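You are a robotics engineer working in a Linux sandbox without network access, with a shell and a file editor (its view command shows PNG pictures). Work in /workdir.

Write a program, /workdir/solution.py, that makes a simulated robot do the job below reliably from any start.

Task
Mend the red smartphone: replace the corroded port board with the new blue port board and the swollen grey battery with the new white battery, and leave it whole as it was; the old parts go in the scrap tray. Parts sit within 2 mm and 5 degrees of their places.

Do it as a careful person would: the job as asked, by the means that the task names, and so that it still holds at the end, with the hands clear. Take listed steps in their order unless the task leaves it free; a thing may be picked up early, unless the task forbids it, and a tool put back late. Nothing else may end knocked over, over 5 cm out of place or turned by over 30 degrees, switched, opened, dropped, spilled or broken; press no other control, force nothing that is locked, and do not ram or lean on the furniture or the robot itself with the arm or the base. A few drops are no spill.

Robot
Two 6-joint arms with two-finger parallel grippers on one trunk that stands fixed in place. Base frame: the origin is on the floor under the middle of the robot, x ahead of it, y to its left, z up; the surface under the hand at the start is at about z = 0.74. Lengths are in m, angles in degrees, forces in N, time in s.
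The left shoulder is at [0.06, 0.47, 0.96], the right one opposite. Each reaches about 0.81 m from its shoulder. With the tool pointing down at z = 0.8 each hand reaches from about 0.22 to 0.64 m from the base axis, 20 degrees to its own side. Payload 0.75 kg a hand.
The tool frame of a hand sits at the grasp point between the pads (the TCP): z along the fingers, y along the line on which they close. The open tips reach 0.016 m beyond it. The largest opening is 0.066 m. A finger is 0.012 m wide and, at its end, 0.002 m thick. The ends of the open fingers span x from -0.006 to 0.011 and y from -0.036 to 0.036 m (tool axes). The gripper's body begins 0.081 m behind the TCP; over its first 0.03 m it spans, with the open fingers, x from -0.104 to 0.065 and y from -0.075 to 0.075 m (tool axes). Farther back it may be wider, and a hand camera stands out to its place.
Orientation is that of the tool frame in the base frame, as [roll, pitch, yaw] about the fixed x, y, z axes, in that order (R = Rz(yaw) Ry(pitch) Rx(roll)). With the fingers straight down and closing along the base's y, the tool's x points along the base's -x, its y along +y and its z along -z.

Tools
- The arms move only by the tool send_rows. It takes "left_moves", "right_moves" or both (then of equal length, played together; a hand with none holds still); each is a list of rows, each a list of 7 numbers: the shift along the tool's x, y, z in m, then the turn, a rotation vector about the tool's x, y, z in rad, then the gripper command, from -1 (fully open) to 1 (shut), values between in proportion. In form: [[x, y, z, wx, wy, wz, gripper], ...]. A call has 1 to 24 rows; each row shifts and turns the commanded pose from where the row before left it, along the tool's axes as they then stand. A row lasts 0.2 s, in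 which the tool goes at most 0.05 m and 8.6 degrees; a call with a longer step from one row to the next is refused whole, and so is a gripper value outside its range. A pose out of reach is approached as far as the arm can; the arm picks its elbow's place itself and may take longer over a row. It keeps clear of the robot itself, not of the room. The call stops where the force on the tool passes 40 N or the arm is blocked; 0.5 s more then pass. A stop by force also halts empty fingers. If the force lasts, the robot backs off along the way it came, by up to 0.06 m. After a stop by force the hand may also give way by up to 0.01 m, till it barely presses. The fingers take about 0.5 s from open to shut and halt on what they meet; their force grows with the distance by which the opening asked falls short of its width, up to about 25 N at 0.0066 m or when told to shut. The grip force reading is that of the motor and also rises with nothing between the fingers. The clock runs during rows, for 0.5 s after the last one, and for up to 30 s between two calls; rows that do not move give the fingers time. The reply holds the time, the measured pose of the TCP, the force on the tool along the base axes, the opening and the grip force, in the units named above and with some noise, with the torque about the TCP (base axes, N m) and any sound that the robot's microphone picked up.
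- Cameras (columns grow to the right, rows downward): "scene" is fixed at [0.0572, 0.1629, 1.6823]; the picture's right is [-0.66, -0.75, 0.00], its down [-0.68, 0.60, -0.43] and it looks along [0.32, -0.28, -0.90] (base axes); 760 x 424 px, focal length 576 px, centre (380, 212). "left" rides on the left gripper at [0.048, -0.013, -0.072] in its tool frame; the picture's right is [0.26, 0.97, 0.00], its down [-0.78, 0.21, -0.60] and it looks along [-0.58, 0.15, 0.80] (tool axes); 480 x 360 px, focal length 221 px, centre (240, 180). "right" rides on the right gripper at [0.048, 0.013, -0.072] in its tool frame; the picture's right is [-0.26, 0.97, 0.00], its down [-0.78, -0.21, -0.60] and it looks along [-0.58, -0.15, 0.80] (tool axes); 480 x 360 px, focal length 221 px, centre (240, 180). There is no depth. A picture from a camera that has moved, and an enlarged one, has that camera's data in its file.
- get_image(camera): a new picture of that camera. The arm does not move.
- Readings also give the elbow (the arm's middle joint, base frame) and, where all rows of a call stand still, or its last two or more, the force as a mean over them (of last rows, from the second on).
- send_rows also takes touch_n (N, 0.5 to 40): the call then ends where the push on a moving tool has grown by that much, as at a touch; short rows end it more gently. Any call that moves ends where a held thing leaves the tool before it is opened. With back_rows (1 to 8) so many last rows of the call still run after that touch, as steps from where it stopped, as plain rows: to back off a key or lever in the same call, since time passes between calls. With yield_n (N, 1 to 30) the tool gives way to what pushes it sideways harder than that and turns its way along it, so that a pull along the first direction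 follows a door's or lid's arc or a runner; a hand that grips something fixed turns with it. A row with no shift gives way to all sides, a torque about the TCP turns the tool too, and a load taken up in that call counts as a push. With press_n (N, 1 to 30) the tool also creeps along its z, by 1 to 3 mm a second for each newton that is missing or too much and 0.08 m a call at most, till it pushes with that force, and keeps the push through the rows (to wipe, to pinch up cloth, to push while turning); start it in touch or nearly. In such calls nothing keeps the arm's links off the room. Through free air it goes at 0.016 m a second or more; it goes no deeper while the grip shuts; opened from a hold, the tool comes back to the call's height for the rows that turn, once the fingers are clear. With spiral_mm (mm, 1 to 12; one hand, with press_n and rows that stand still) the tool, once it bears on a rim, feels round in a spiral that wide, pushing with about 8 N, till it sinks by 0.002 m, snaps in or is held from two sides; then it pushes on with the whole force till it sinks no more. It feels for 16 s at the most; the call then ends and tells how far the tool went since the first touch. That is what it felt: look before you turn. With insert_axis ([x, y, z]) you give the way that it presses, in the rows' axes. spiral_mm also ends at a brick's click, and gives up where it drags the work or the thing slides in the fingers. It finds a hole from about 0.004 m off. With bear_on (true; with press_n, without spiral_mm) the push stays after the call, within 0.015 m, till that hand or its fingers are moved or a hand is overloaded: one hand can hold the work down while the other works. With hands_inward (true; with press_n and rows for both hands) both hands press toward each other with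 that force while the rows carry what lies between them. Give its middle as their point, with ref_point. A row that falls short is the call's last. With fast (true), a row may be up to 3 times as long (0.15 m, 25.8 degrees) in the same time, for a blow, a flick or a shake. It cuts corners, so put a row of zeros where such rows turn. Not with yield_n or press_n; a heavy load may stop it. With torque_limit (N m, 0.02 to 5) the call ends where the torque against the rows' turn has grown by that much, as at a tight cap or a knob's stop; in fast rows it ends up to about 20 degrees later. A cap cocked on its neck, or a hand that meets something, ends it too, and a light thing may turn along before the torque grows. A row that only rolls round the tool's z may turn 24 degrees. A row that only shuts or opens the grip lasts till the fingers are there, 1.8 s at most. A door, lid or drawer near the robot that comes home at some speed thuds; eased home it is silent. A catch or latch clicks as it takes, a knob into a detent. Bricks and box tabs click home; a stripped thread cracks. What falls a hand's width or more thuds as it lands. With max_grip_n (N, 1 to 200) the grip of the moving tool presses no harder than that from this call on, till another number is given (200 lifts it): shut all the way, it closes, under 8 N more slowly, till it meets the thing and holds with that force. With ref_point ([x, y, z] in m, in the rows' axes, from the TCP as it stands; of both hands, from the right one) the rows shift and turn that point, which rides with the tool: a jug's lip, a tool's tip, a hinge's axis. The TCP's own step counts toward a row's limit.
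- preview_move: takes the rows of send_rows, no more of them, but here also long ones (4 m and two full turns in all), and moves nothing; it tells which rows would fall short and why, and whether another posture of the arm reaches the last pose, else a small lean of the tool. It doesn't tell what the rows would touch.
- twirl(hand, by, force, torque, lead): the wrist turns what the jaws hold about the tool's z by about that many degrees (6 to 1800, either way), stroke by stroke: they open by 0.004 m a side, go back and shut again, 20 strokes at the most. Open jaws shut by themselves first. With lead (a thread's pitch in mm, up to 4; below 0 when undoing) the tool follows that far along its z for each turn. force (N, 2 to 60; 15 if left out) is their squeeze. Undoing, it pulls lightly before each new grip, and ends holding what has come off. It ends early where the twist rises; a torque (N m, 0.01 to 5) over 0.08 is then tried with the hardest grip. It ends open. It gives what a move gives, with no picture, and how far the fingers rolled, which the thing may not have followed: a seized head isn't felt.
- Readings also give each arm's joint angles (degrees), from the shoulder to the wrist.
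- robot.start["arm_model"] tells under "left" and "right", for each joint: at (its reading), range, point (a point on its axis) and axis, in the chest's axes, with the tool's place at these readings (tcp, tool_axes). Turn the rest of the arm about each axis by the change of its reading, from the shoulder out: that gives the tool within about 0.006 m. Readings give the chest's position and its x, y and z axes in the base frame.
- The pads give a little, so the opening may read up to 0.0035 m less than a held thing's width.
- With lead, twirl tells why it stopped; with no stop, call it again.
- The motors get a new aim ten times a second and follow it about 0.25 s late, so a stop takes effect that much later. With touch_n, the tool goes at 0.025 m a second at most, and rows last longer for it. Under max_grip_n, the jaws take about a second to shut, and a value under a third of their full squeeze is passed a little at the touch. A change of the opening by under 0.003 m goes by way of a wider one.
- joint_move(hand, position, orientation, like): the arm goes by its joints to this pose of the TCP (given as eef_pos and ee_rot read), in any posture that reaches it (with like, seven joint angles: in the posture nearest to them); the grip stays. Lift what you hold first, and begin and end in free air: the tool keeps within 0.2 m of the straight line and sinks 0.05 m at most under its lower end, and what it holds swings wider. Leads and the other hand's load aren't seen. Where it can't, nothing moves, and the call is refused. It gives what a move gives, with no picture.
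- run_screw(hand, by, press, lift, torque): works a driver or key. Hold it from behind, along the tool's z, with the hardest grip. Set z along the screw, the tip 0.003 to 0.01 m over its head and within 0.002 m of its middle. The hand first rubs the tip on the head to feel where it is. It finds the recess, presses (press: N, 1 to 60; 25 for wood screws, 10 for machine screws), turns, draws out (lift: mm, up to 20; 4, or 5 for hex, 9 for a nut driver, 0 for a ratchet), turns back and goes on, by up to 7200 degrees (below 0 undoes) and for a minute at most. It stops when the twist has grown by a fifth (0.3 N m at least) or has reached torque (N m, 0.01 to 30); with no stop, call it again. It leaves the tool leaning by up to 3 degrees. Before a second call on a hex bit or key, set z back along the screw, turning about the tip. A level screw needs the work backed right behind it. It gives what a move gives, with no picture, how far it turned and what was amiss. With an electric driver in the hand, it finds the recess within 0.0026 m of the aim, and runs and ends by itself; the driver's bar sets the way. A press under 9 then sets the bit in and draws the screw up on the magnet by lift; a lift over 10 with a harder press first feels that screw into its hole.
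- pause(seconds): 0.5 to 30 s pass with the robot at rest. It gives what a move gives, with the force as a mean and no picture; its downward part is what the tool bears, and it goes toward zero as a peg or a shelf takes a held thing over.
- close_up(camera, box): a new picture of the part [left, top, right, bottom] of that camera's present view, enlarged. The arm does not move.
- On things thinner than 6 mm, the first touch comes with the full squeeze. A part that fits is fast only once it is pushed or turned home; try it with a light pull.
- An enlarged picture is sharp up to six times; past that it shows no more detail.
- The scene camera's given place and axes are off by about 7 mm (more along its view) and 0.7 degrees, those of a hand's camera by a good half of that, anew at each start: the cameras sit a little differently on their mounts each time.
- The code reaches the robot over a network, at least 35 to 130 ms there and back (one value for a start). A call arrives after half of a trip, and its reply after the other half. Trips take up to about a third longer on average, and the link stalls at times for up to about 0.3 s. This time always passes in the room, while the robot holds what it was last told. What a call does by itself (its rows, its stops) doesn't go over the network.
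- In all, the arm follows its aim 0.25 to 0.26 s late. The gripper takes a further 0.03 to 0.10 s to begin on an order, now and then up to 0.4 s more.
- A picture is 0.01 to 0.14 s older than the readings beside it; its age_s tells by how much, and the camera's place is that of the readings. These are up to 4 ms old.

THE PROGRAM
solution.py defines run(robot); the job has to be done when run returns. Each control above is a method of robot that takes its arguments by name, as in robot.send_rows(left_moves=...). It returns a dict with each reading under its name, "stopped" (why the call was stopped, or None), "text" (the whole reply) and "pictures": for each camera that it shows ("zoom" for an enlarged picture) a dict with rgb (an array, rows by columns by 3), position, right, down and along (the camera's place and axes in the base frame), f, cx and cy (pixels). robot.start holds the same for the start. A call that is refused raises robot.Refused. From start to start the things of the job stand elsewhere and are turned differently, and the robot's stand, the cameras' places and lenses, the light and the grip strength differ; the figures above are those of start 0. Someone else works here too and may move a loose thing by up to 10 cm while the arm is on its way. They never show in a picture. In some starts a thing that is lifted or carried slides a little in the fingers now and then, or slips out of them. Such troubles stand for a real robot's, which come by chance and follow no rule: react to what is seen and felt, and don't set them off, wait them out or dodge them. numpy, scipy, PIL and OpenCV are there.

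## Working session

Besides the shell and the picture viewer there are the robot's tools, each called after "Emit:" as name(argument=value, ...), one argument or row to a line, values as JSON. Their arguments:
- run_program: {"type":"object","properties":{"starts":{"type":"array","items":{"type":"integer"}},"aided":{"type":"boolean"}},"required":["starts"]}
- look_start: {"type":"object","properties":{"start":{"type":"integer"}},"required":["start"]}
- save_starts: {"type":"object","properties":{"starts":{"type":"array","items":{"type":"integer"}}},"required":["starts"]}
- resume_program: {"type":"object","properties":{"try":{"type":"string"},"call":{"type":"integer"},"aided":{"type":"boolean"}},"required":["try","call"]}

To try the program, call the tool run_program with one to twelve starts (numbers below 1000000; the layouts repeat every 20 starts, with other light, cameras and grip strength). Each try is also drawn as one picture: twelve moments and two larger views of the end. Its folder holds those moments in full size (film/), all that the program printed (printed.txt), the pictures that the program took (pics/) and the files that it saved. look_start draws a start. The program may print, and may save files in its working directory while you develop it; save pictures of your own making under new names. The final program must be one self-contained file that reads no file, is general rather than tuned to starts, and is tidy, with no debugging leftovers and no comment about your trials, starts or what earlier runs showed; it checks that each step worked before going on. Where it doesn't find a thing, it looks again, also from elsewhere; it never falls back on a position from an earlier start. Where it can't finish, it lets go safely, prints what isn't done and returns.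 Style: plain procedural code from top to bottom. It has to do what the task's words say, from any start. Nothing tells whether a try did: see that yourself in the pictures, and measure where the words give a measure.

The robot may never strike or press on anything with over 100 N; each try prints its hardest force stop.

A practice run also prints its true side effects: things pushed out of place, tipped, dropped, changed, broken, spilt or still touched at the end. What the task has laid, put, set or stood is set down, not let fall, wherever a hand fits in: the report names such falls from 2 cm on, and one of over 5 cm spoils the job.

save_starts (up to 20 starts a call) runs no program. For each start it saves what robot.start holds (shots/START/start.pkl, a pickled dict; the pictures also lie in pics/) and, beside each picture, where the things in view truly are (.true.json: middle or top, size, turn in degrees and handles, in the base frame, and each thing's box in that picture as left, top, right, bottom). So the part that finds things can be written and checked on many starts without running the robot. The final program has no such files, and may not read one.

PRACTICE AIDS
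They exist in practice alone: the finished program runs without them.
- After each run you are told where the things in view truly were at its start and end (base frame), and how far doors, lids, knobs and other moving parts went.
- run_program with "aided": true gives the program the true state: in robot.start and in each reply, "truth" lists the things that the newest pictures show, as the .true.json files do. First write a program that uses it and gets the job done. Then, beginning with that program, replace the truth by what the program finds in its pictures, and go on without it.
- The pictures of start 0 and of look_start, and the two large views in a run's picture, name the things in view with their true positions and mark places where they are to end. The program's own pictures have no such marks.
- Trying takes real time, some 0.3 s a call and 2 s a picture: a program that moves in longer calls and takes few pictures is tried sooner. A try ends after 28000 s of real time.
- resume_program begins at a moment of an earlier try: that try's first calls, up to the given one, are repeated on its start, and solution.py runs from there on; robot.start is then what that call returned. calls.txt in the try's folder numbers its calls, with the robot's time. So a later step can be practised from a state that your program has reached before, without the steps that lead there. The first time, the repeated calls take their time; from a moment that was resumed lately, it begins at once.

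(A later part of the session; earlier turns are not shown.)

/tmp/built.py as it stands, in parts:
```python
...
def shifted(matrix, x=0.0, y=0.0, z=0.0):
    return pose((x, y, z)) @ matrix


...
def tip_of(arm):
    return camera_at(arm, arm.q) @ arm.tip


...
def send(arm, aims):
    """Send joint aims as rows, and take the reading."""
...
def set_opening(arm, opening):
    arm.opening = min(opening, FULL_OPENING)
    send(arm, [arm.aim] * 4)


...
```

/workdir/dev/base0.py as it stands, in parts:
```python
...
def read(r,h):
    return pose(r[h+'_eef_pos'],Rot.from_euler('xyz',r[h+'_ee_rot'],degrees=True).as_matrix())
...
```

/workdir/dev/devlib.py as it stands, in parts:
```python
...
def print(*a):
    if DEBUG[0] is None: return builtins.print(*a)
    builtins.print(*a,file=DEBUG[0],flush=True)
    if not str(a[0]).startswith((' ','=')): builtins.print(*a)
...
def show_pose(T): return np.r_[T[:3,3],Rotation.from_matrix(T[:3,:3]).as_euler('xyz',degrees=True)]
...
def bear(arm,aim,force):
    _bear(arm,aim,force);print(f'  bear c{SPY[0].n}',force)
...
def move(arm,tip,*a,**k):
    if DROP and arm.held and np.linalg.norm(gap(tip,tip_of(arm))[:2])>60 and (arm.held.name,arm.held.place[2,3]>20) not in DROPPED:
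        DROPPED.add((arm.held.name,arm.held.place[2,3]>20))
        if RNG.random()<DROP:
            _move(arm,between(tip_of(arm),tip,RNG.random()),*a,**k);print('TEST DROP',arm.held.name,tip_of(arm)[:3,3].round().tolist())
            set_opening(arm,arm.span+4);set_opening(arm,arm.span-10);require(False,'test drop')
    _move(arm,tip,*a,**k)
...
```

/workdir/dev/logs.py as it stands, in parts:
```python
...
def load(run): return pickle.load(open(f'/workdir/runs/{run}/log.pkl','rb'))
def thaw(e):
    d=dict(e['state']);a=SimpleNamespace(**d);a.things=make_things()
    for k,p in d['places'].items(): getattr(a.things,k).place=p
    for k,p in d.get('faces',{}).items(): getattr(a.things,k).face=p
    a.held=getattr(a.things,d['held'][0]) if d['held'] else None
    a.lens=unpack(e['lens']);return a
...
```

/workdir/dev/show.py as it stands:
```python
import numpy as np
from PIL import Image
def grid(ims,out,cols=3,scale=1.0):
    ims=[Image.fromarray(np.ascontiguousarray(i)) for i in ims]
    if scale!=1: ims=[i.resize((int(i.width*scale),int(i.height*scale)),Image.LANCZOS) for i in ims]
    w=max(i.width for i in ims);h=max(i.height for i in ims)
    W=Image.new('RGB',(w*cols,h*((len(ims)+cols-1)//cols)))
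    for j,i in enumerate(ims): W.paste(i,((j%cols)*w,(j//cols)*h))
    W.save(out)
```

```bash
cd /workdir; sed -n '/back cover in the phone/,$p' runs/019_start59/debug.txt | grep -v "^   m.*HELD" | cut -c1-120 | grep -v "^   m.*phone" | head -130
```

```text
== c361 back cover in the phone
   m143 c364 back cover  True 135 0.96 [   0.98 -233.33    0.14    0.28   -0.09    0.11] like 0.99
  hold c364 right lean 20 open 66.0 way (0, 0.0) True [0.   0.   3.23]
   m146 c370 back cover  True 118 0.94 [   1.74 -233.3     0.23   -0.03    0.25    0.08] like 0.99
  picked c380 [0.02 0.15 3.35] 58.8
  w c390 [ 0.87 -0.82 11.26  0.23  0.03 -0.19]
  w c404 [ 0.91  0.26  1.19  0.21 -0.41 -0.41]
  !c405 ['heard: snap']
  bear c405 -3
  w c408 [-0.25  0.15  0.19  0.1   0.2  -0.45]
  !c410 ['heard: pop']
   m163 c413 back cover  True 115 0.94 [ 0.13  0.19 23.19  0.03  0.21 -0.42] like 0.99
=> c413 False [-0.22 -0.05  0.21  0.01  0.12 -0.32]
== c413 back cover in the phone
   m166 c417 back cover  True 135 0.94 [-0.33  0.23 23.36  0.05  0.01 -0.46] like 1.00
  hold c417 right lean 20 open 66.0 way (0, 0.0) True [0.   0.   3.23]
   m170 c424 back cover  True 119 0.95 [-0.07 -0.09 23.28 -0.04  0.25 -0.44] like 0.99
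  !c436 ['heard: snap']
  !c437 ['heard: pop']
  picked c440 [0.01 0.1  3.76] 58.9
  w c447 [-1.25 -0.59 11.85 -0.    0.23  0.04]
  !c457 ['heard: snap']
  w c460 [-0.81  0.2   0.22 -0.02 -0.03  0.02]
  bear c461 -3
  w c464 [-0.82  0.25  0.14  0.19  0.02 -0.02]
  !c466 ['heard: pop']
   m186 c469 back cover  True 119 0.96 [ 0.21  0.03 23.18  0.11  0.32 -0.04] like 0.99
=> c469 False [-0.14 -0.03  0.16  0.09  0.23  0.  ]
== c469 back cover in the phone
   m189 c473 back cover  True 134 0.93 [-0.57  0.12 23.22  0.02  0.01 -0.04] like 0.99
  hold c473 right lean 20 open 66.0 way (0, 0.0) True [0.   0.   3.23]
   m193 c480 back cover  True 119 0.95 [ 0.15  0.03 23.32  0.15  0.27 -0.1 ] like 0.99
  picked c493 [0.01 0.12 2.85] 58.8
  w c500 [ 0.38  1.85 13.74  0.55 -0.27 -0.05]
  w c505 [-0.54  0.09  0.62 -0.15  0.06  0.16]
  bear c506 -3
  w c509 [-0.77  0.31 -0.04 -0.17  0.14  0.16]
  bear c510 -5
  w c513 [ 1.04  0.29 -0.2  -0.99  0.32  0.07]
  bear c514 -8
  w c517 [ 0.93  0.27 -0.25 -1.01  0.3   0.08]
  bear c518 -12
  !c519 ['heard: pop']
  w c521 [-0.89 -0.53  9.65  0.34  0.12  0.41]
  w c537 [-1.03  0.96  8.2   0.87 -0.49  0.22]
  bear c538 -3
  w c540 [-1.    1.05  8.12  0.94 -0.36  0.22]
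  w c543 [-1.53 -1.44  9.99 -0.23  0.16 -0.08]
  w c547 [1.08 3.24 8.51 0.78 0.02 0.2 ]
  w c550 [-0.68 -0.7   7.84  0.08  0.44 -0.05]
  w c560 [ 1.81  0.61  8.18  0.65  0.34 -0.  ]
  w c563 [-1.89  0.    8.19 -0.25  0.19  0.11]
  w c581 [-1.24 -0.35  6.48  0.02  0.7  -0.2 ]
  bear c582 -3
  w c585 [-1.24 -0.7   3.43  0.4   3.48 -0.25]
  w c588 [-1.   -1.49  9.   -0.15  0.39  0.07]
  w c601 [ 4.98  2.78  8.22  0.16  0.69 -0.12]
  w c605 [-4.4  -1.98  9.15  0.52 -0.27  0.31]
  w c624 [ 5.96  2.28  8.26  0.06  1.15 -0.39]
trouble with the back cover: the back cover does not go into its seat
== c640 back cover in the phone
   l272 c643 right True 172 0.76 jump [ 1.18 -0.19 -0.17] tip [-48.67   0.76  43.09]
   m275 c647 back cover  True 129 0.96 [  -1.4  -232.4     0.23    0.31   -0.04    0.29] like 0.99
  hold c647 right lean 16 open 66.0 way (0, 0.0) True [0.   0.   2.89]
   m278 c653 back cover  True 119 0.96 [  -0.53 -232.38    0.21   -0.12    0.26    0.22] like 0.99
  picked c663 [-0.04  0.15  3.28] 58.9
  w c671 [ 1.27  0.5  11.99 -0.1   0.03  0.  ]
  w c695 [ 1.91  1.59  7.76  0.54  0.85 -0.24]
  w c699 [ 1.09  0.75 11.78  0.25  0.03  0.16]
  w c708 [ 0.45  1.48  6.89  0.55  0.06 -0.16]
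  bear c709 -3
  w c712 [ 0.61  1.29  6.58  0.34  0.22 -0.24]
  w c716 [1.12 0.72 9.97 0.25 0.03 0.19]
  w c740 [ 2.22  1.55  7.7   0.6   0.8  -0.13]
  w c744 [ 2.36  0.1   8.64 -0.51  0.29  0.2 ]
  w c754 [ 1.56  1.36  7.34  0.33  1.07 -0.28]
  w c758 [-0.56  1.65 10.78  0.21  0.04  0.03]
  w c765 [-0.06  1.81  7.4   0.07 -0.13  0.17]
  w c769 [-0.81 -0.05  8.79 -0.57  0.2   0.22]
  w c774 [-0.11  1.12  6.63 -0.35  0.51  0.08]
  bear c775 -3
  w c778 [-0.14  1.14  6.53 -0.    0.53 -0.22]
  w c782 [ 0.71  1.38 11.18  0.11 -0.02  0.05]
  w c787 [ 5.78  1.83  7.53 -0.41  1.03 -0.06]
trouble with the back cover: the back cover does not go into its seat
== c798 back cover in the phone
   m337 c805 back cover  True 136 0.96 [  -1.08 -234.56    0.17    0.22   -0.09    0.15] like 0.99
  hold c805 right lean 16 open 66.0 way (0, 0.0) True [0.   0.   2.89]
   m340 c811 back cover  True 118 0.94 [  -0.42 -234.56    0.18   -0.09    0.27    0.1 ] like 0.99
  picked c821 [-0.61  0.17  2.36] 58.7
  w c831 [-0.05  0.53 11.82  0.18 -0.08  0.17]
  w c855 [ 0.25  0.34  1.39  0.18 -1.02 -0.09]
  !c856 ['heard: snap']
  bear c856 -3
  w c860 [-0.63  0.15  0.28 -0.03 -0.08 -0.18]
   m358 c865 back cover  True 119 0.96 [-1.47 -1.17 23.34  0.09  0.22  0.12] like 0.99
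=> c865 True [ 0.57  0.13  0.32  0.03  0.04 -0.13]
the phone is mended and the old parts are in the scrap tray
```

```bash
cd /workdir; for s in 51 52 53 54 55 56 57 58 59 60 61 69; do echo -n "$s: "; awk '/^==/{n=0;name=$3" "$4" "$5} /^  w /{n++} /^=>/{if(n)printf "%s:%d  ",name,n}' runs/019_start$s/debug.txt; echo; done; grep -n -B3 -A12 "searching" runs/019_start69/debug.txt | cut -c1-140
```

```text
51: new port board:3  speaker bar in:3  new battery in:3  back cover in:8  
52: new port board:3  speaker bar in:3  speaker bar in:3  speaker bar in:3  new battery in:3  back cover in:3  
53: new port board:3  speaker bar in:3  new battery in:3  back cover in:3  
54: new port board:9  speaker bar in:5  new battery in:5  back cover in:3  
55: speaker bar in:7  new battery in:3  back cover in:3  
56: new port board:5  speaker bar in:5  speaker bar in:13  speaker bar in:13  new battery in:3  back cover in:3  
57: new port board:3  speaker bar in:3  new battery in:3  back cover in:3  
58: new port board:3  speaker bar in:13  new battery in:3  back cover in:3  
59: new port board:3  speaker bar in:3  new battery in:7  back cover in:3  back cover in:3  back cover in:3  
60: new port board:3  speaker bar in:3  speaker bar in:4  speaker bar in:3  new battery in:3  back cover in:3  
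61: new port board:3  speaker bar in:3  new battery in:3  back cover in:15  
69: new port board:3  speaker bar in:3  new battery in:3  back cover in:3  
28-  !c77 ['stopped in row 6 (right hand): the held thing left the tool; the commanded pose is now the measured one']
29-trouble with the swollen battery: stopped in row 6 (right hand): the held thing left the tool; the commanded pose is now the measured one
30-== c79 swollen battery in the tray
31:the swollen battery is not where it was; searching
32-   m29 c83 swollen battery  True 107 0.94 [ 9.69 90.51 -0.76  0.25  0.14  4.29] like 0.85
33-   m31 c86 swollen battery  True 107 0.94 [ 9.36 90.17 -0.01  0.15  0.14  4.18] like 0.86
34-=> c86 False [ -39.64 -124.83   -3.61    0.14    0.14    4.16]
35-== c86 swollen battery in the tray
36-   l32 c90 left True 227 0.88 jump [ 16.27 -10.44   2.95] tip [-90.77  79.95 169.86]
37-   l33 c92 left True 214 0.98 jump [-1.99 -0.74  1.04] tip [-93.08 118.89 132.58]
38-   l34 c94 left True 95 0.97 jump [ 0.7   1.44 -1.03] tip [-29.65 153.86 107.07]
39-   l36 c101 left True 56 0.97 jump [-0.39 -1.66 -0.2 ] tip [ 4.49 89.72 44.28]
40-   m37 c102 swollen battery  True 110 0.96 [10.47 89.99 -1.24  0.22 -0.01  4.33] like 0.83
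41-  hold c102 left lean 8 open 61 way (0, 0.0) True [0.  0.  2.4]
42-   m39 c106 swollen battery  True 110 0.96 [10.69 89.97 -0.75  0.37 -0.12  4.33] like 0.72
43-   m41 c114 swollen battery HELD True 95 0.96 [11.84 89.6  14.07 -0.21 -0.27  4.31] 
--
76-== c188 corroded port board in the tray
77-   l75 c192 left True 35 1.0 jump [-1.03  0.16  0.79] tip [  9.6  100.34  44.65]
78-   m76 c192 corroded port board  False 0 0.0 [11.7  95.08 -0.09  0.09  0.97 -5.8 ] 
79:the corroded port board is not where it was; searching
80-   m78 c195 corroded port board  True 124 0.82 [-39.85  82.33  -0.51   0.37  -0.45 -21.82] like 0.72
81-   l79 c197 left True 131 1.0 jump [-1.14  0.14  0.44] tip [-42.23  79.5   46.97]
82-   m80 c198 corroded port board  True 110 0.72 [-41.14  82.43   0.85  -0.15   0.34 -21.81] like 0.88
83-  hold c198 left lean 0 open 63 way (0, 0) True [ 0.   0.  -0.2]
84-   m83 c204 corroded port board  True 109 0.72 [-40.57  82.97   0.27  -0.04   0.33 -21.87] like 0.81
85-   m85 c214 corroded port board HELD True 89 0.68 [-40.24  84.43  14.65  -0.6   -0.92 -21.82] 
86-  picked c214 [ 0.06 -0.16 -1.7 ] 51.1
87-   l86 c217 left False 23 1.0 jump [0. 0. 0.] tip [ 22.14 214.22  43.23]
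88-   m87 c218 scrap tray  True 60 0.54 [ 36.77 215.25  -0.71   3.09   1.78   3.13] 
89-   l88 c220 left False 22 1.0 jump [0. 0. 0.] tip [  4.64 210.09  43.07]
90-   l89 c222 left False 19 1.0 jump [0. 0. 0.] tip [  5.5  212.32  11.1 ]
91-   m90 c223 corroded port board HELD True 97 0.75 [  5.39 212.47  12.87  -1.06   1.05   2.84] 
```

```bash
cd /workdir; cat dev/tr.py; python3 dev/tr.py 019_start59 400 412; python3 dev/tr.py 019_start59 456 468;  python3 dev/tr.py 019_start59 500 522; for s in 52 56 60; do echo "--- $s"; sed -n '/speaker bar in the phone/,/new battery in/p' runs/019_start$s/debug.txt | grep -v "^   m" | cut -c1-110; done
```

```text
import sys,pickle,numpy as np
np.set_printoptions(precision=2,suppress=True,linewidth=170)
T=pickle.load(open(f'/workdir/runs/{sys.argv[1]}/trace.pkl','rb'))
a,b=int(sys.argv[2]),int(sys.argv[3])
for n,s,p,w,f in T:
    if a<=n<=b:
        print(n,s,p,round(w,1),f)
400 right [   0.42    0.47   36.37 -179.85   20.5  -179.72] 58.8 [ 1.7  1.7 -1.1]
401 right [   1.34    0.47   28.   -179.98   20.78  179.9 ] 58.8 [-5.  -8.6  3.2]
405 right [   1.02    0.37   26.58 -179.87   20.57  179.91] 58.8 [-5.1 -8.7  4.7]
409 right [  -2.15   -0.71   19.76 -179.5    19.67  179.82] 66.1 [-2.1 -4.3  1. ]
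410 right [   1.66   -0.45   48.42 -179.56   20.7   179.97] 66.1 [ 1.4  2.2 -4.4]
456 right [   0.04   -0.02   37.29 -179.11   20.47  179.77] 58.9 [-6.  -9.5 -0.8]
457 right [  -0.49    0.55   27.1  -179.22   20.65  179.9 ] 58.9 [-6.4 -8.2  5.8]
461 right [  -0.49    0.27   27.13 -179.32   20.56  179.78] 58.9 [-1.4 -1.9  6.7]
465 right [  -4.26   -2.31   16.96 -178.74   19.54  179.81] 66.1 [1.6 2.9 1.6]
466 right [  -1.33   -0.88   46.88 -178.71   20.39  179.84] 66.1 [ 0.9  0.6 -4.6]
501 right [   0.      0.07   36.13 -178.98   20.28 -179.94] 58.8 [-3.  -4.2  1.3]
502 right [  -0.41    0.49   26.75 -179.18   20.47 -179.6 ] 58.8 [-4.2 -4.3  4.8]
506 right [  -0.26    0.16   26.36 -179.17   20.28 -179.72] 58.8 [ -7.9 -11.1   8.8]
510 right [  -0.5     0.36   26.16 -179.18   20.08 -179.82] 59.2 [ -7.1 -11.1   9.7]
514 right [  -0.57    0.12   26.04 -179.5    19.57  179.96] 59.2 [-1.8 -4.1 12.5]
518 right [ -0.84   0.33  25.67 179.96  18.98 179.44] 59.2 [-2.9 -7.  17.8]
519 right [ -2.75  -0.23  35.03 179.35  19.77 179.56] 59.2 [10.  13.1 -4.3]
522 right [ -3.09  -1.06  33.73 179.77  19.69 179.57] 59.2 [ -9.6 -12.6   1.7]
--- 52
== c201 speaker bar in the phone
  hold c205 right lean 8 open 63 way (0, 0) True [0.  0.  0.9]
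  picked c218 [-0.47  0.32  1.07] 50.9
  w c227 [ 0.85 -0.35  8.23 -0.08 -0.27 -0.17]
  w c234 [ 0.13  0.29  0.66 -0.08 -0.06  0.06]
  !c235 ['heard: snap']
  bear c235 -3
  w c237 [ 0.34 -0.21 -0.27 -0.07 -0.02 -0.  ]
  !c238 ['heard: pop']
=> c242 False [-0.04 -0.42 -0.38  0.05  0.37  0.13]
== c242 speaker bar in the phone
  hold c245 right lean 0 open 63 way (0, 0) True [0.  0.  0.2]
  !c252 ['heard: snap']
  !c253 ['heard: pop']
  picked c256 [-0.22  0.37 -1.61] 51.1
  w c261 [-0.28  0.06  7.42 -0.04 -0.04  0.  ]
  w c270 [-0.16 -0.4   0.65 -0.05 -0.15  0.1 ]
  !c271 ['heard: snap']
  bear c271 -3
  w c273 [ 0.13 -0.25 -0.26 -0.01 -0.03 -0.06]
  !c274 ['heard: pop']
=> c277 False [-0.34 -0.41 -0.44  0.11  0.4  -0.19]
== c277 speaker bar in the phone
  hold c280 right lean 0 open 63 way (0, 0) True [0.  0.  0.2]
  picked c294 [0.45 0.33 0.59] 50.9
  w c299 [-0.59  0.12  7.62 -0.15  0.17 -0.03]
  !c303 ['heard: snap']
  w c305 [ 0.13 -0.22 -0.15 -0.11  0.04 -0.04]
  bear c306 -3
  w c308 [ 0.12 -0.23 -0.16  0.07  0.14  0.  ]
=> c312 True [ 0.09 -0.26 -0.25  0.13  0.41  0.23]
== c312 new battery in the phone
--- 56
== c212 speaker bar in the phone
  hold c216 right lean 0 open 63 way (0, 0) True [0.  0.  0.2]
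  picked c226 [0.48 0.18 0.05] 51.0
  w c234 [ 1.65  0.46  8.72  0.25 -0.36 -0.05]
  w c239 [ 0.55  0.38  0.99  0.26 -0.13  0.16]
  bear c240 -3
  w c242 [ 0.28 -0.03  0.06  0.12 -0.08  0.17]
  bear c243 -5
  w c245 [ 0.27 -0.05  0.03  0.1  -0.06  0.18]
  !c246 ['heard: snap']
  bear c246 -8
  w c248 [ 0.25 -0.08 -0.06  0.1  -0.07  0.17]
  !c249 ['heard: pop']
=> c253 False [ 0.09 -0.12  1.15 -0.07  0.04  0.43]
== c253 speaker bar in the phone
  hold c257 right lean 0 open 63 way (0, 0) True [0.  0.  0.2]
  picked c274 [-0.14  0.18 -0.05] 51.0
  w c279 [ 1.56  1.44  8.73  0.44 -0.42 -0.1 ]
  w c290 [ 0.66  0.42  0.89  0.11 -0.12 -0.03]
  bear c291 -3
  w c293 [ 0.42  0.17  0.42  0.05 -0.09  0.19]
  !c294 ['heard: pop']
  bear c294 -5
  w c296 [ 0.39  0.1   0.29  0.01 -0.08  0.24]
  bear c297 -8
  w c299 [ 0.41  0.14  0.18  0.04 -0.09  0.25]
  bear c300 -12
  w c303 [ 0.63  0.4   5.73 -0.22 -0.02  0.18]
  w c310 [ 0.58  0.45  0.74 -0.05 -0.06  0.17]
  !c311 ['heard: pop']
  bear c311 -3
  w c313 [ 0.44  0.23  0.23 -0.   -0.14  0.19]
  bear c314 -5
  w c316 [ 0.46  0.25  0.22  0.03 -0.16  0.2 ]
  bear c317 -8
  w c319 [ 0.46  0.26  0.2   0.04 -0.18  0.2 ]
  bear c320 -12
  w c323 [ 0.23  0.05  5.54 -0.2   0.01  0.16]
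  w c326 [ 0.53  1.44  2.85  0.21 -0.01  0.02]
  !c327 ['heard: snap']
  bear c327 -3
  w c329 [ 0.44  0.15  0.31 -0.07  0.06 -0.04]
  !c330 ['heard: pop']
=> c334 False [ 0.17  0.18  1.16 -0.09  0.06  0.06]
== c334 speaker bar in the phone
  hold c338 right lean 0 open 63 way (0, 0) True [0.  0.  0.2]
  picked c353 [0.01 0.18 0.79] 51.1
  w c358 [ 0.27 -0.72  7.29 -0.26 -0.23  0.05]
  w c368 [ 0.05  0.37  0.74 -0.04  0.03  0.06]
  bear c369 -3
  w c371 [ 0.22 -0.14 -0.05 -0.12 -0.04  0.11]
  bear c372 -5
  w c374 [ 0.22 -0.14 -0.05 -0.13 -0.03  0.11]
  bear c375 -8
  w c377 [ 0.22 -0.14 -0.06 -0.13 -0.02  0.1 ]
  bear c378 -12
  !c379 ['heard: pop']
  w c381 [-0.24 -0.8   3.95 -0.38  0.1   0.11]
  w c386 [ 0.38  0.45  0.74  0.1  -0.09  0.05]
  bear c387 -3
  w c389 [ 0.22 -0.13 -0.07  0.01 -0.   -0.03]
  bear c390 -5
  w c392 [ 0.22 -0.14 -0.06  0.05 -0.01  0.  ]
  bear c393 -8
  w c395 [ 0.22 -0.13 -0.07  0.06 -0.05  0.01]
  bear c396 -12
  !c397 ['heard: pop']
  w c399 [-0.14 -0.51  4.2  -0.29  0.22 -0.05]
  w c403 [ 0.67  0.44  0.82 -0.08 -0.07 -0.13]
  !c404 ['heard: snap']
  bear c404 -3
  w c406 [ 0.22 -0.13 -0.07 -0.2  -0.07 -0.18]
=> c411 True [ 0.07 -0.16 -0.01 -0.06  0.07  0.11]
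== c411 new battery in the phone
--- 60
== c203 speaker bar in the phone
  hold c208 left lean 0 open 63 way (0, 0) True [0.  0.  0.2]
  picked c219 [ 0.28 -0.17 -0.23] 50.8
  w c227 [ 0.46 -0.77  8.57 -0.43 -0.35 -0.07]
  !c229 ['heard: snap']
  w c231 [ 0.21 -0.27  0.32 -0.13 -0.04  0.04]
  bear c232 -3
  w c234 [ 0.16 -0.22  0.25 -0.1   0.21  0.11]
  !c235 ['heard: pop']
=> c238 False [-0.14 -0.27 -0.42  0.07  0.35 -0.12]
== c238 speaker bar in the phone
  hold c241 left lean 0 open 63 way (0, 0) True [0.  0.  0.2]
  picked c257 [ 0.62 -0.18 -0.52] 51.0
  w c262 [-0.32  0.33  7.02  0.03  0.24 -0.24]
  w c270 [ 0.04  0.05  0.87  0.   -0.07  0.11]
  !c271 ['heard: pop']
  bear c271 -3
  w c273 [ 0.07 -0.03  0.04 -0.03 -0.07  0.11]
  !c274 ['heard: snap']
  bear c274 -5
  w c276 [ 0.05 -0.04  0.02 -0.02 -0.03  0.28]
  !c277 ['heard: pop']
=> c280 False [ 0.13  0.11 -0.4   0.12  0.33  0.59]
== c280 speaker bar in the phone
  hold c283 left lean 0 open 63 way (0, 0) True [0.  0.  0.2]
  picked c295 [ 0.66 -0.16  0.58] 51.0
  w c300 [ 0.55 -0.05  8.6  -0.35  0.   -0.02]
  w c306 [ 0.45 -0.13  0.97 -0.02 -0.1   0.07]
  !c307 ['heard: snap']
  bear c307 -3
  w c309 [ 0.06 -0.03  0.04  0.15  0.3   0.19]
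=> c313 True [ 0.1   0.08 -0.26  0.16  0.31  0.27]
== c313 new battery in the phone
```

```bash
cd /workdir; cat runs/01[3-9]_start*/debug.txt 2>/dev/null | grep "heard" | sed 's/.*!c[0-9]* //' | sort | uniq -c; python3 dev/tr.py 019_start56 236 252; python3 dev/tr.py 019_start56 288 301;  python3 dev/tr.py 019_start60 228 237; python3 dev/tr.py 019_start60 267 279; python3 dev/tr.py 019_start52 231 240; python3 dev/tr.py 019_start52 249 254
```

```text
     78 ['heard: pop']
     57 ['heard: snap']
      1 ['heard: snap, snap']
236 right [ -47.16    1.3    33.13 -179.99   -0.07 -179.86] 51.0 [ 0.8  0.7 -1.3]
237 right [ -46.06    1.6    29.01  179.8     0.22 -179.77] 51.0 [0.2 0.8 3.5]
240 right [ -46.62    0.99   27.63  179.91    0.11 -179.76] 51.0 [-2.4 -4.5  8.7]
243 right [ -46.64    1.06   27.89  179.88    0.14 -179.75] 51.0 [-3.1 -5.2  8.7]
246 right [ -46.57    1.02   27.8   179.89    0.14 -179.75] 51.0 [ 2.3  2.2 15.5]
249 right [ -47.02    1.45   28.13  179.79    0.04 -179.84] 60.8 [ 1.1  1.1 -0.7]
250 right [ -47.44    0.96   43.03 -179.91   -0.16 -179.54] 60.8 [-0.5 -0.2 -4.5]
288 right [-46.81   1.5   28.49 179.49  -0.14 179.92] 51.0 [0.4 0.1 5.2]
291 right [ -47.12    1.34   28.01  179.47   -0.14 -179.77] 51.0 [-3.1 -5.5  7.8]
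294 right [ -47.16    1.09   28.06  179.58   -0.15 -179.8 ] 51.0 [ 1.6  0.5 11.2]
297 right [ -47.1     1.36   27.9   179.47   -0.16 -179.79] 51.0 [ 1.7  3.4 14.4]
300 right [ -47.16    1.08   27.73  179.59   -0.16 -179.68] 51.0 [-1.9 -3.8 17.4]
301 right [ -47.36    1.58   33.74  179.8    -0.25 -179.78] 51.0 [ 0.4  2.  -5.4]
228 left [ -47.04    0.4    32.44  179.94    0.71 -179.9 ] 50.8 [-4.   6.6  1.8]
229 left [ -46.86   -0.11   27.95 -179.96    0.71 -179.9 ] 50.8 [-7.1  9.8  4. ]
232 left [ -46.77   -0.17   27.84 -179.95    0.62 -179.91] 50.8 [-2.7  4.8  7.2]
235 left [ -46.79   -0.16   28.08 -179.94    0.62 -179.79] 60.9 [-0.2  1.3 -1.1]
236 left [ -46.97    0.92   43.94  179.96    0.53 -179.78] 60.9 [ 1.  -1.5 -5. ]
267 left [ -46.54    0.01   32.42 -179.84    0.51 -179.72] 51.0 [ 1.8 -4.6 -0.9]
268 left [ -46.4     0.37   28.22  179.96    0.72 -179.83] 51.0 [0.6 0.7 3.8]
271 left [ -46.68   -0.     27.    179.98    0.71 -179.81] 51.0 [-2.9  4.9  6.5]
274 left [ -46.44   -0.02   27.29  179.99    0.73 -179.81] 51.0 [ 0.7 -1.1 11.2]
277 left [ -46.53    0.01   27.5  -179.91    0.74 -179.81] 61.0 [-0.6  0.   0.5]
278 left [ -46.82    1.14   43.66  179.79    0.65 -179.7 ] 61.0 [ 0.5 -0.9 -5.4]
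231 right [-47.83   0.08  34.   179.47   8.08 179.85] 50.9 [ 0.7 -1.4 -0.9]
232 right [ -47.73    0.6    29.61  179.47    8.18 -179.85] 50.9 [0.3 0.2 4.3]
235 right [ -47.3     0.1    28.63  179.44    8.27 -179.87] 50.9 [-2.6 -3.1  8.6]
238 right [ -47.27    0.61   28.75  179.33    8.36 -179.86] 60.7 [ 2.2  3.6 -0.9]
239 right [ -47.93   -1.59   43.23  179.74    8.18 -179.97] 60.7 [ 0.9  1.2 -5.7]
250 right [ -48.05   -0.47   32.9  -179.82   -0.22  179.9 ] 60.7 [-5.  -6.5  2.8]
251 right [ -47.61   -0.27   27.6   179.98   -0.02 -180.  ] 60.7 [-0.4 -1.5  2.6]
252 right [ -47.74   -0.32   26.9  -179.92   -0.12 -179.7 ] 51.1 [-3.  -4.3  2.6]
253 right [ -47.98   -0.51   33.6  -179.81   -0.31 -179.71] 51.1 [ 2.   3.7 -5.4]
254 right [ -47.9    -1.09   41.09 -179.62   -0.1  -179.81] 51.1 [ 2.1  1.8 -5.3]
```

```bash
cd /workdir; ls runs/019_start56; sed -n '244,253p' runs/019_start56/calls.txt | cut -c1-400; cp solution.py dev/stub.py; cat > solution.py <<'E'
def run(robot):
    def show(r):
        print([l for l in r['text'].split('\n') if not l.startswith(('left','chest'))])
    show(robot.pause(seconds=0.5))
    g=1-2*61/66
    for k in range(3):
        show(robot.send_rows(right_moves=[[0,0,0,0,0,0,g]]))
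    show(robot.send_rows(right_moves=[[0,0,0,0,0,0,g]]*4))
E
```

```text
calls.txt
debug.txt
film
film.png
lag.pkl
log.pkl
pics
printed.txt
solution.py
trace.pkl
244 226.9 s get_image
245 227.1 s close_up
246 228.0 s send_rows
247 228.1 s get_image
248 228.3 s close_up
249 230.7 s send_rows
250 232.5 s send_rows
251 232.6 s get_image
252 232.7 s close_up
253 232.8 s close_up
```

Emit:
resume_program(
  try="019_start56",
  call=248,
)

```text
start 56: the program ran to its end; ended at 234 s after 5 calls; force stops 0; side effects: none; picture: runs/020_start56/film.png
truly, at the start (base frame, m): new blue port board middle [0.308, -0.175, 0.756], turned -90.0 degrees; new white battery middle [0.418, -0.175, 0.757], turned -90.0 degrees; red back cover middle [0.363, -0.05, 0.776], turned -90.0 degrees; scrap tray top [0.398, 0.165, 0.752], turned -90.0 degrees; scrap tray middle [0.398, 0.165, 0.757], turned -90.0 degrees; clamped phone middle [0.363, -0.05, 0.764], turned -90.0 degrees; blue work board middle [0.363, -0.05, 0.747], turned -90.0 degrees; repair leaflet middle [0.636, 0.032, 0.873], turned -97.0 degrees
truly, at the end (base frame, m): new blue port board middle [0.316, -0.049, 0.774], turned -90.0 degrees; new white battery middle [0.418, -0.175, 0.757], turned -90.0 degrees; black speaker bar middle [0.315, -0.049, 0.779], turned -90.0 degrees; red back cover middle [0.363, -0.284, 0.753], turned -90.0 degrees; corroded port board middle [0.367, 0.166, 0.753], turned -90.0 degrees; swollen grey battery middle [0.412, 0.165, 0.754], turned -91.0 degrees; scrap tray top [0.398, 0.166, 0.752], turned -90.0 degrees; clamped phone middle [0.363, -0.049, 0.764], turned -90.0 degrees; blue work board middle [0.363, -0.05, 0.747], turned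 -90.0 degrees; scrap tray middle [0.398, 0.166, 0.757], turned -90.0 degrees; repair leaflet middle [0.636, 0.032, 0.873], turned -97.0 degrees
['clock: 229.4', 'right_eef_pos: [0.3186, -0.048, 0.7891]', 'right_ee_rot: [179.3, 1.0, -177.5]', 'right_ft_force: [2.1, 2.7, 14.8]', 'right_mean force: [1.4, 2.45, 14.84]', 'right_torque: [-0.38, 0.15, -0.02]', 'right_width: 0.051', 'right_gripper_force: 30.1', 'right_joint angles: [58.7, 40.1, 0.0, 82.6, -0.5, 56.2, 56.4]', 'right_elbow: [0.183, -0.2639, 1.1521]']
['clock: 231.2', 'right_eef_pos: [0.3183, -0.0476, 0.7895]', 'right_ee_rot: [179.2, 0.9, -177.6]', 'right_ft_force: [1.0, 2.4, -0.6]', 'right_mean force: [0.94, 2.11, 0.13]', 'right_torque: [-0.09, -0.01, -0.02]', 'right_width: 0.0608', 'right_gripper_force: 0.0', 'right_joint angles: [58.7, 40.0, 0.0, 82.6, -0.3, 56.1, 56.4]', 'right_elbow: [0.183, -0.2639, 1.1521]', "right joints allow a turn about the tool's z of: [110.0, -230.0]", 'heard: pop']
['clock: 231.9', 'right_eef_pos: [0.3183, -0.0476, 0.7894]', 'right_ee_rot: [179.2, 0.9, -177.6]', 'right_ft_force: [1.1, 3.3, -0.1]', 'right_mean force: [0.48, 2.04, -0.24]', 'right_torque: [-0.13, -0.01, -0.01]', 'right_width: 0.0608', 'right_gripper_force: 0.0', 'right_joint angles: [58.7, 40.0, 0.0, 82.6, -0.3, 56.1, 56.4]', 'right_elbow: [0.183, -0.2639, 1.1521]', "right joints allow a turn about the tool's z of: [110.0, -230.0]"]
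['clock: 232.7', 'right_eef_pos: [0.3183, -0.0477, 0.7894]', 'right_ee_rot: [179.2, 0.9, -177.6]', 'right_ft_force: [0.6, 2.0, 0.2]', 'right_mean force: [0.76, 1.89, -0.11]', 'right_torque: [-0.08, -0.03, -0.08]', 'right_width: 0.0608', 'right_gripper_force: 0.1', 'right_joint angles: [58.7, 40.0, 0.0, 82.6, -0.3, 56.1, 56.4]', 'right_elbow: [0.183, -0.2639, 1.1521]', "right joints allow a turn about the tool's z of: [110.0, -230.0]"]
['clock: 234.1', 'right_eef_pos: [0.3183, -0.0477, 0.7894]', 'right_ee_rot: [179.2, 0.9, -177.6]', 'right_ft_force: [0.4, 1.3, 0.3]', 'right_mean force: [1.0, 2.0, -0.11]', 'right_torque: [-0.07, 0.0, -0.03]', 'right_width: 0.0608', 'right_gripper_force: 0.1', 'right_joint angles: [58.7, 40.0, 0.0, 82.7, -0.3, 56.1, 56.4]', 'right_elbow: [0.183, -0.2639, 1.1521]', "right joints allow a turn about the tool's z of: [110.0, -230.0]"]
```

```bash
cd /workdir; cat > dev/release.py <<'E'
import sys; sys.path.insert(0,'/workdir/dev')
from logs import *
import devlib
def state(run,call):
    e=[e for e in load(run) if e['n']<=call][-1];a=thaw(e);return a
def test(robot):
    run,call,mode=open('/workdir/dev/resume.txt').read().split()
    arm=state(run,int(call));arm.latch=arm.held;thing=arm.held
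    class R:
        def __getattr__(s,n):
            def g(**k):
                r=getattr(robot,n)(**k);s.last=r;return r
            return g
    arm.robot=R()
    def show(t):
        r=arm.robot.last
        builtins.print(t,show_pose(tip_of(arm)),arm.width,r[arm.side+'_ft_force'],r['clock'],[l for l in r['text'].split('\n') if 'heard' in l or 'stopped' in l])
    send(arm,[arm.aim]);show('start');here=tip_of(arm)
    builtins.print('aim-led',np.degrees(arm.aim-led(arm,arm.q)))
    if mode[0]=='n':
        bear(arm,led(arm,arm.q),-float(mode[1:]));show('relax')
    if mode[0]=='g':
        set_opening(arm,arm.span-float(mode[1:]));show('soft')
    set_opening(arm,arm.span+9);show('open')
    move(arm,shifted(here,z=thing.height+14),5,learn=False);show('up')
E
cat > solution.py <<'E'
import sys; sys.path.insert(0,'/workdir/dev')
from release import test as run
E
echo "019_start56 248 n0" > dev/resume.txt
```

```text
(no output)
```

Emit:
resume_program(
  try="019_start56",
  call=248,
)

```text
start 56: the program crashed; ended at 230 s after 2 calls; force stops 0; side effects: mend speaker is still touched; picture: runs/021_start56/film.png
truly, at the start (base frame, m): new blue port board middle [0.308, -0.175, 0.756], turned -90.0 degrees; new white battery middle [0.418, -0.175, 0.757], turned -90.0 degrees; red back cover middle [0.363, -0.05, 0.776], turned -90.0 degrees; scrap tray top [0.398, 0.165, 0.752], turned -90.0 degrees; scrap tray middle [0.398, 0.165, 0.757], turned -90.0 degrees; clamped phone middle [0.363, -0.05, 0.764], turned -90.0 degrees; blue work board middle [0.363, -0.05, 0.747], turned -90.0 degrees; repair leaflet middle [0.636, 0.032, 0.873], turned -97.0 degrees
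truly, at the end (base frame, m): new blue port board middle [0.316, -0.049, 0.774], turned -90.0 degrees; new white battery middle [0.418, -0.175, 0.757], turned -90.0 degrees; black speaker bar middle [0.315, -0.049, 0.778], turned -90.0 degrees; red back cover middle [0.363, -0.284, 0.753], turned -90.0 degrees; corroded port board middle [0.367, 0.166, 0.753], turned -90.0 degrees; swollen grey battery middle [0.412, 0.165, 0.754], turned -91.0 degrees; scrap tray top [0.398, 0.166, 0.752], turned -90.0 degrees; clamped phone middle [0.363, -0.049, 0.764], turned -90.0 degrees; blue work board middle [0.363, -0.05, 0.747], turned -90.0 degrees; scrap tray middle [0.398, 0.166, 0.757], turned -90.0 degrees; repair leaflet middle [0.636, 0.032, 0.873], turned -97.0 degrees
start [ -46.68    1.02   27.82  179.88    0.14 -179.75] 50.9 [2.0, 2.4, 14.8] 229.1 []
aim-led [ 0.17  1.71  0.79 -0.06  0.01  0.48]
Traceback (most recent call last):
  File "/workdir/dev/release.py", line 21, in test
    bear(arm,led(arm,arm.q),-float(mode[1:]));show('relax')
    ~~~~^^^^^^^^^^^^^^^^^^^^^^^^^^^^^^^^^^^^^
  File "/workdir/dev/devlib.py", line 88, in bear
    _bear(arm,aim,force);print(f'  bear c{SPY[0].n}',force)
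                                          ^^^^^^^^
AttributeError: 'NoneType' object has no attribute 'n'
```

```bash
cd /workdir; sed -i 's/        bear(arm,led/        devlib._bear(arm,led/' dev/release.py
```

```text
(no output)
```

Emit:
resume_program(
  try="019_start56",
  call=248,
)

```text
start 56: the program ran to its end; ended at 233 s after 4 calls; force stops 0; side effects: none; picture: runs/022_start56/film.png
truly, at the start (base frame, m): new blue port board middle [0.308, -0.175, 0.756], turned -90.0 degrees; new white battery middle [0.418, -0.175, 0.757], turned -90.0 degrees; red back cover middle [0.363, -0.05, 0.776], turned -90.0 degrees; scrap tray top [0.398, 0.165, 0.752], turned -90.0 degrees; scrap tray middle [0.398, 0.165, 0.757], turned -90.0 degrees; clamped phone middle [0.363, -0.05, 0.764], turned -90.0 degrees; blue work board middle [0.363, -0.05, 0.747], turned -90.0 degrees; repair leaflet middle [0.636, 0.032, 0.873], turned -97.0 degrees
truly, at the end (base frame, m): new blue port board middle [0.316, -0.049, 0.774], turned -90.0 degrees; new white battery middle [0.418, -0.175, 0.757], turned -90.0 degrees; black speaker bar middle [0.315, -0.049, 0.778], turned -90.0 degrees; red back cover middle [0.363, -0.284, 0.753], turned -90.0 degrees; corroded port board middle [0.367, 0.166, 0.753], turned -90.0 degrees; swollen grey battery middle [0.412, 0.165, 0.754], turned -91.0 degrees; scrap tray top [0.398, 0.166, 0.752], turned -90.0 degrees; clamped phone middle [0.363, -0.049, 0.764], turned -90.0 degrees; blue work board middle [0.363, -0.05, 0.747], turned -90.0 degrees; scrap tray middle [0.398, 0.166, 0.757], turned -90.0 degrees; repair leaflet middle [0.636, 0.032, 0.873], turned -97.0 degrees
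start [ -46.68    1.02   27.82  179.88    0.14 -179.75] 50.9 [2.0, 2.4, 14.8] 229.1 []
aim-led [ 0.17  1.71  0.79 -0.06  0.01  0.48]
relax [ -46.78    1.01   28.12  179.88    0.14 -179.75] 50.9 [-1.9, -1.6, 0.5] 230.1 ['heard: pop']
open [ -47.12    1.11   28.33  179.89    0.04 -179.84] 60.699999999999996 [-1.6, -2.4, -0.5] 231.6 ['heard: snap']
up [ -47.61    0.99   42.72  179.98   -0.06 -179.44] 60.699999999999996 [-0.1, 0.6, -5.6] 233.4 []
```

```bash
cd /workdir; for p in "speaker bar" "back cover" "new port board" "new battery"; do echo "$p"; for d in runs/01[89]_start*; do awk -v p="$p in the phone" '/^==/{on=index($0,p)} /^=>/{if(on){gsub(/[\[\]]/," "); if($6>-3&&$6<3&&$4<3&&$4>-3)printf "%s(%.1f,%.1f,%.2f) ",substr($3,1,1),$4,$5,$6}}' $d/debug.txt; done; echo; done; echo "first picks: pops heard"; for d in runs/01[689]_start*; do awk '/^==/{on=($0~/cover aside/||$0~/bar aside/);name=$3} /heard: pop/{if(on)p[name]++} END{printf "%d%d ",p["back"],p["speaker"]}' $d/debug.txt; done
```

```text
speaker bar
T(0.1,0.1,0.95) T(0.1,0.0,-0.28) T(0.1,-0.2,-0.13) T(-0.1,0.1,-0.43) T(-0.0,-0.2,-0.24) T(0.1,-0.1,-0.07) T(-0.0,0.0,0.10) F(-0.0,-0.4,-0.38) F(-0.3,-0.4,-0.44) T(0.1,-0.3,-0.25) T(-0.0,0.0,0.14) T(-0.0,0.0,-0.29) T(0.1,0.1,-0.36) F(0.1,-0.1,1.15) F(0.2,0.2,1.16) T(0.1,-0.2,-0.01) T(0.0,-0.2,0.11) T(0.2,-0.1,-0.27) T(0.1,-0.1,-0.04) F(-0.1,-0.3,-0.42) F(0.1,0.1,-0.40) T(0.1,0.1,-0.26) T(-0.0,0.1,0.19) T(0.0,-0.1,0.12) 
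back cover
T(0.1,0.1,-0.18) T(-0.1,0.1,0.13) T(0.4,0.1,-0.41) T(-0.2,0.3,0.17) T(-0.0,-0.0,-0.10) T(0.8,0.1,0.44) T(0.4,0.0,-0.39) T(0.0,0.1,-0.17) T(0.0,0.2,-0.21) T(-0.1,0.1,-0.18) T(-0.1,0.0,-0.12) T(0.5,0.1,-0.10) T(1.1,0.0,0.11) T(-0.1,0.1,0.15) F(-0.2,-0.1,0.21) F(-0.1,-0.0,0.16) T(0.6,0.1,0.32) T(0.4,0.1,-0.22) T(-0.0,0.0,-0.00) T(-0.1,0.2,0.34) 
new port board
T(0.3,0.3,0.07) T(0.4,0.3,-0.05) T(0.3,0.2,0.16) T(-0.3,-0.2,0.03) T(0.4,0.3,-0.03) T(0.5,0.4,-0.00) T(0.4,0.4,0.02) T(-0.1,0.2,0.03) T(0.2,0.5,0.19) T(0.2,0.2,0.17) T(-0.4,-0.3,0.23) T(0.5,0.3,0.24) T(0.1,0.1,0.22) T(0.4,0.4,0.37) T(0.3,0.0,0.22) T(0.0,0.0,0.17) T(0.3,0.4,0.14) T(0.4,0.2,0.17) 
new battery
T(0.5,0.2,0.13) T(0.2,0.3,0.67) T(0.3,0.3,0.23) T(-0.3,0.1,0.75) T(-0.4,0.1,0.26) T(0.1,0.5,0.76) T(0.3,-0.2,0.01) T(-0.1,-0.2,0.13) T(-0.5,0.3,0.52) T(0.6,0.3,0.25) T(0.3,0.1,0.32) T(0.3,0.2,0.48) T(0.5,0.2,0.64) T(0.2,0.2,0.78) T(-0.1,0.4,0.86) T(0.4,0.2,0.36) T(0.2,0.1,0.24) T(-0.5,0.2,0.67) 
first picks: pops heard
11 11 11 11 11 10 11 11 11 11 11 11 11 11 11 11 11 11 11 11 awk: fatal: cannot open file `runs/016_start2/debug.txt' for reading: No such file or directory
awk: fatal: cannot open file `runs/016_start20/debug.txt' for reading: No such file or directory
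awk: fatal: cannot open file `runs/016_start21/debug.txt' for reading: No such file or directory
awk: fatal: cannot open file `runs/016_start23/debug.txt' for reading: No such file or directory
awk: fatal: cannot open file `runs/016_start24/debug.txt' for reading: No such file or directory
awk: fatal: cannot open file `runs/016_start25/debug.txt' for reading: No such file or directory
awk: fatal: cannot open file `runs/016_start26/debug.txt' for reading: No such file or directory
awk: fatal: cannot open file `runs/016_start27/debug.txt' for reading: No such file or directory
awk: fatal: cannot open file `runs/016_start28/debug.txt' for reading: No such file or directory
awk: fatal: cannot open file `runs/016_start29/debug.txt' for reading: No such file or directory
awk: fatal: cannot open file `runs/016_start30/debug.txt' for reading: No such file or directory
awk: fatal: cannot open file `runs/016_start32/debug.txt' for reading: No such file or directory
```

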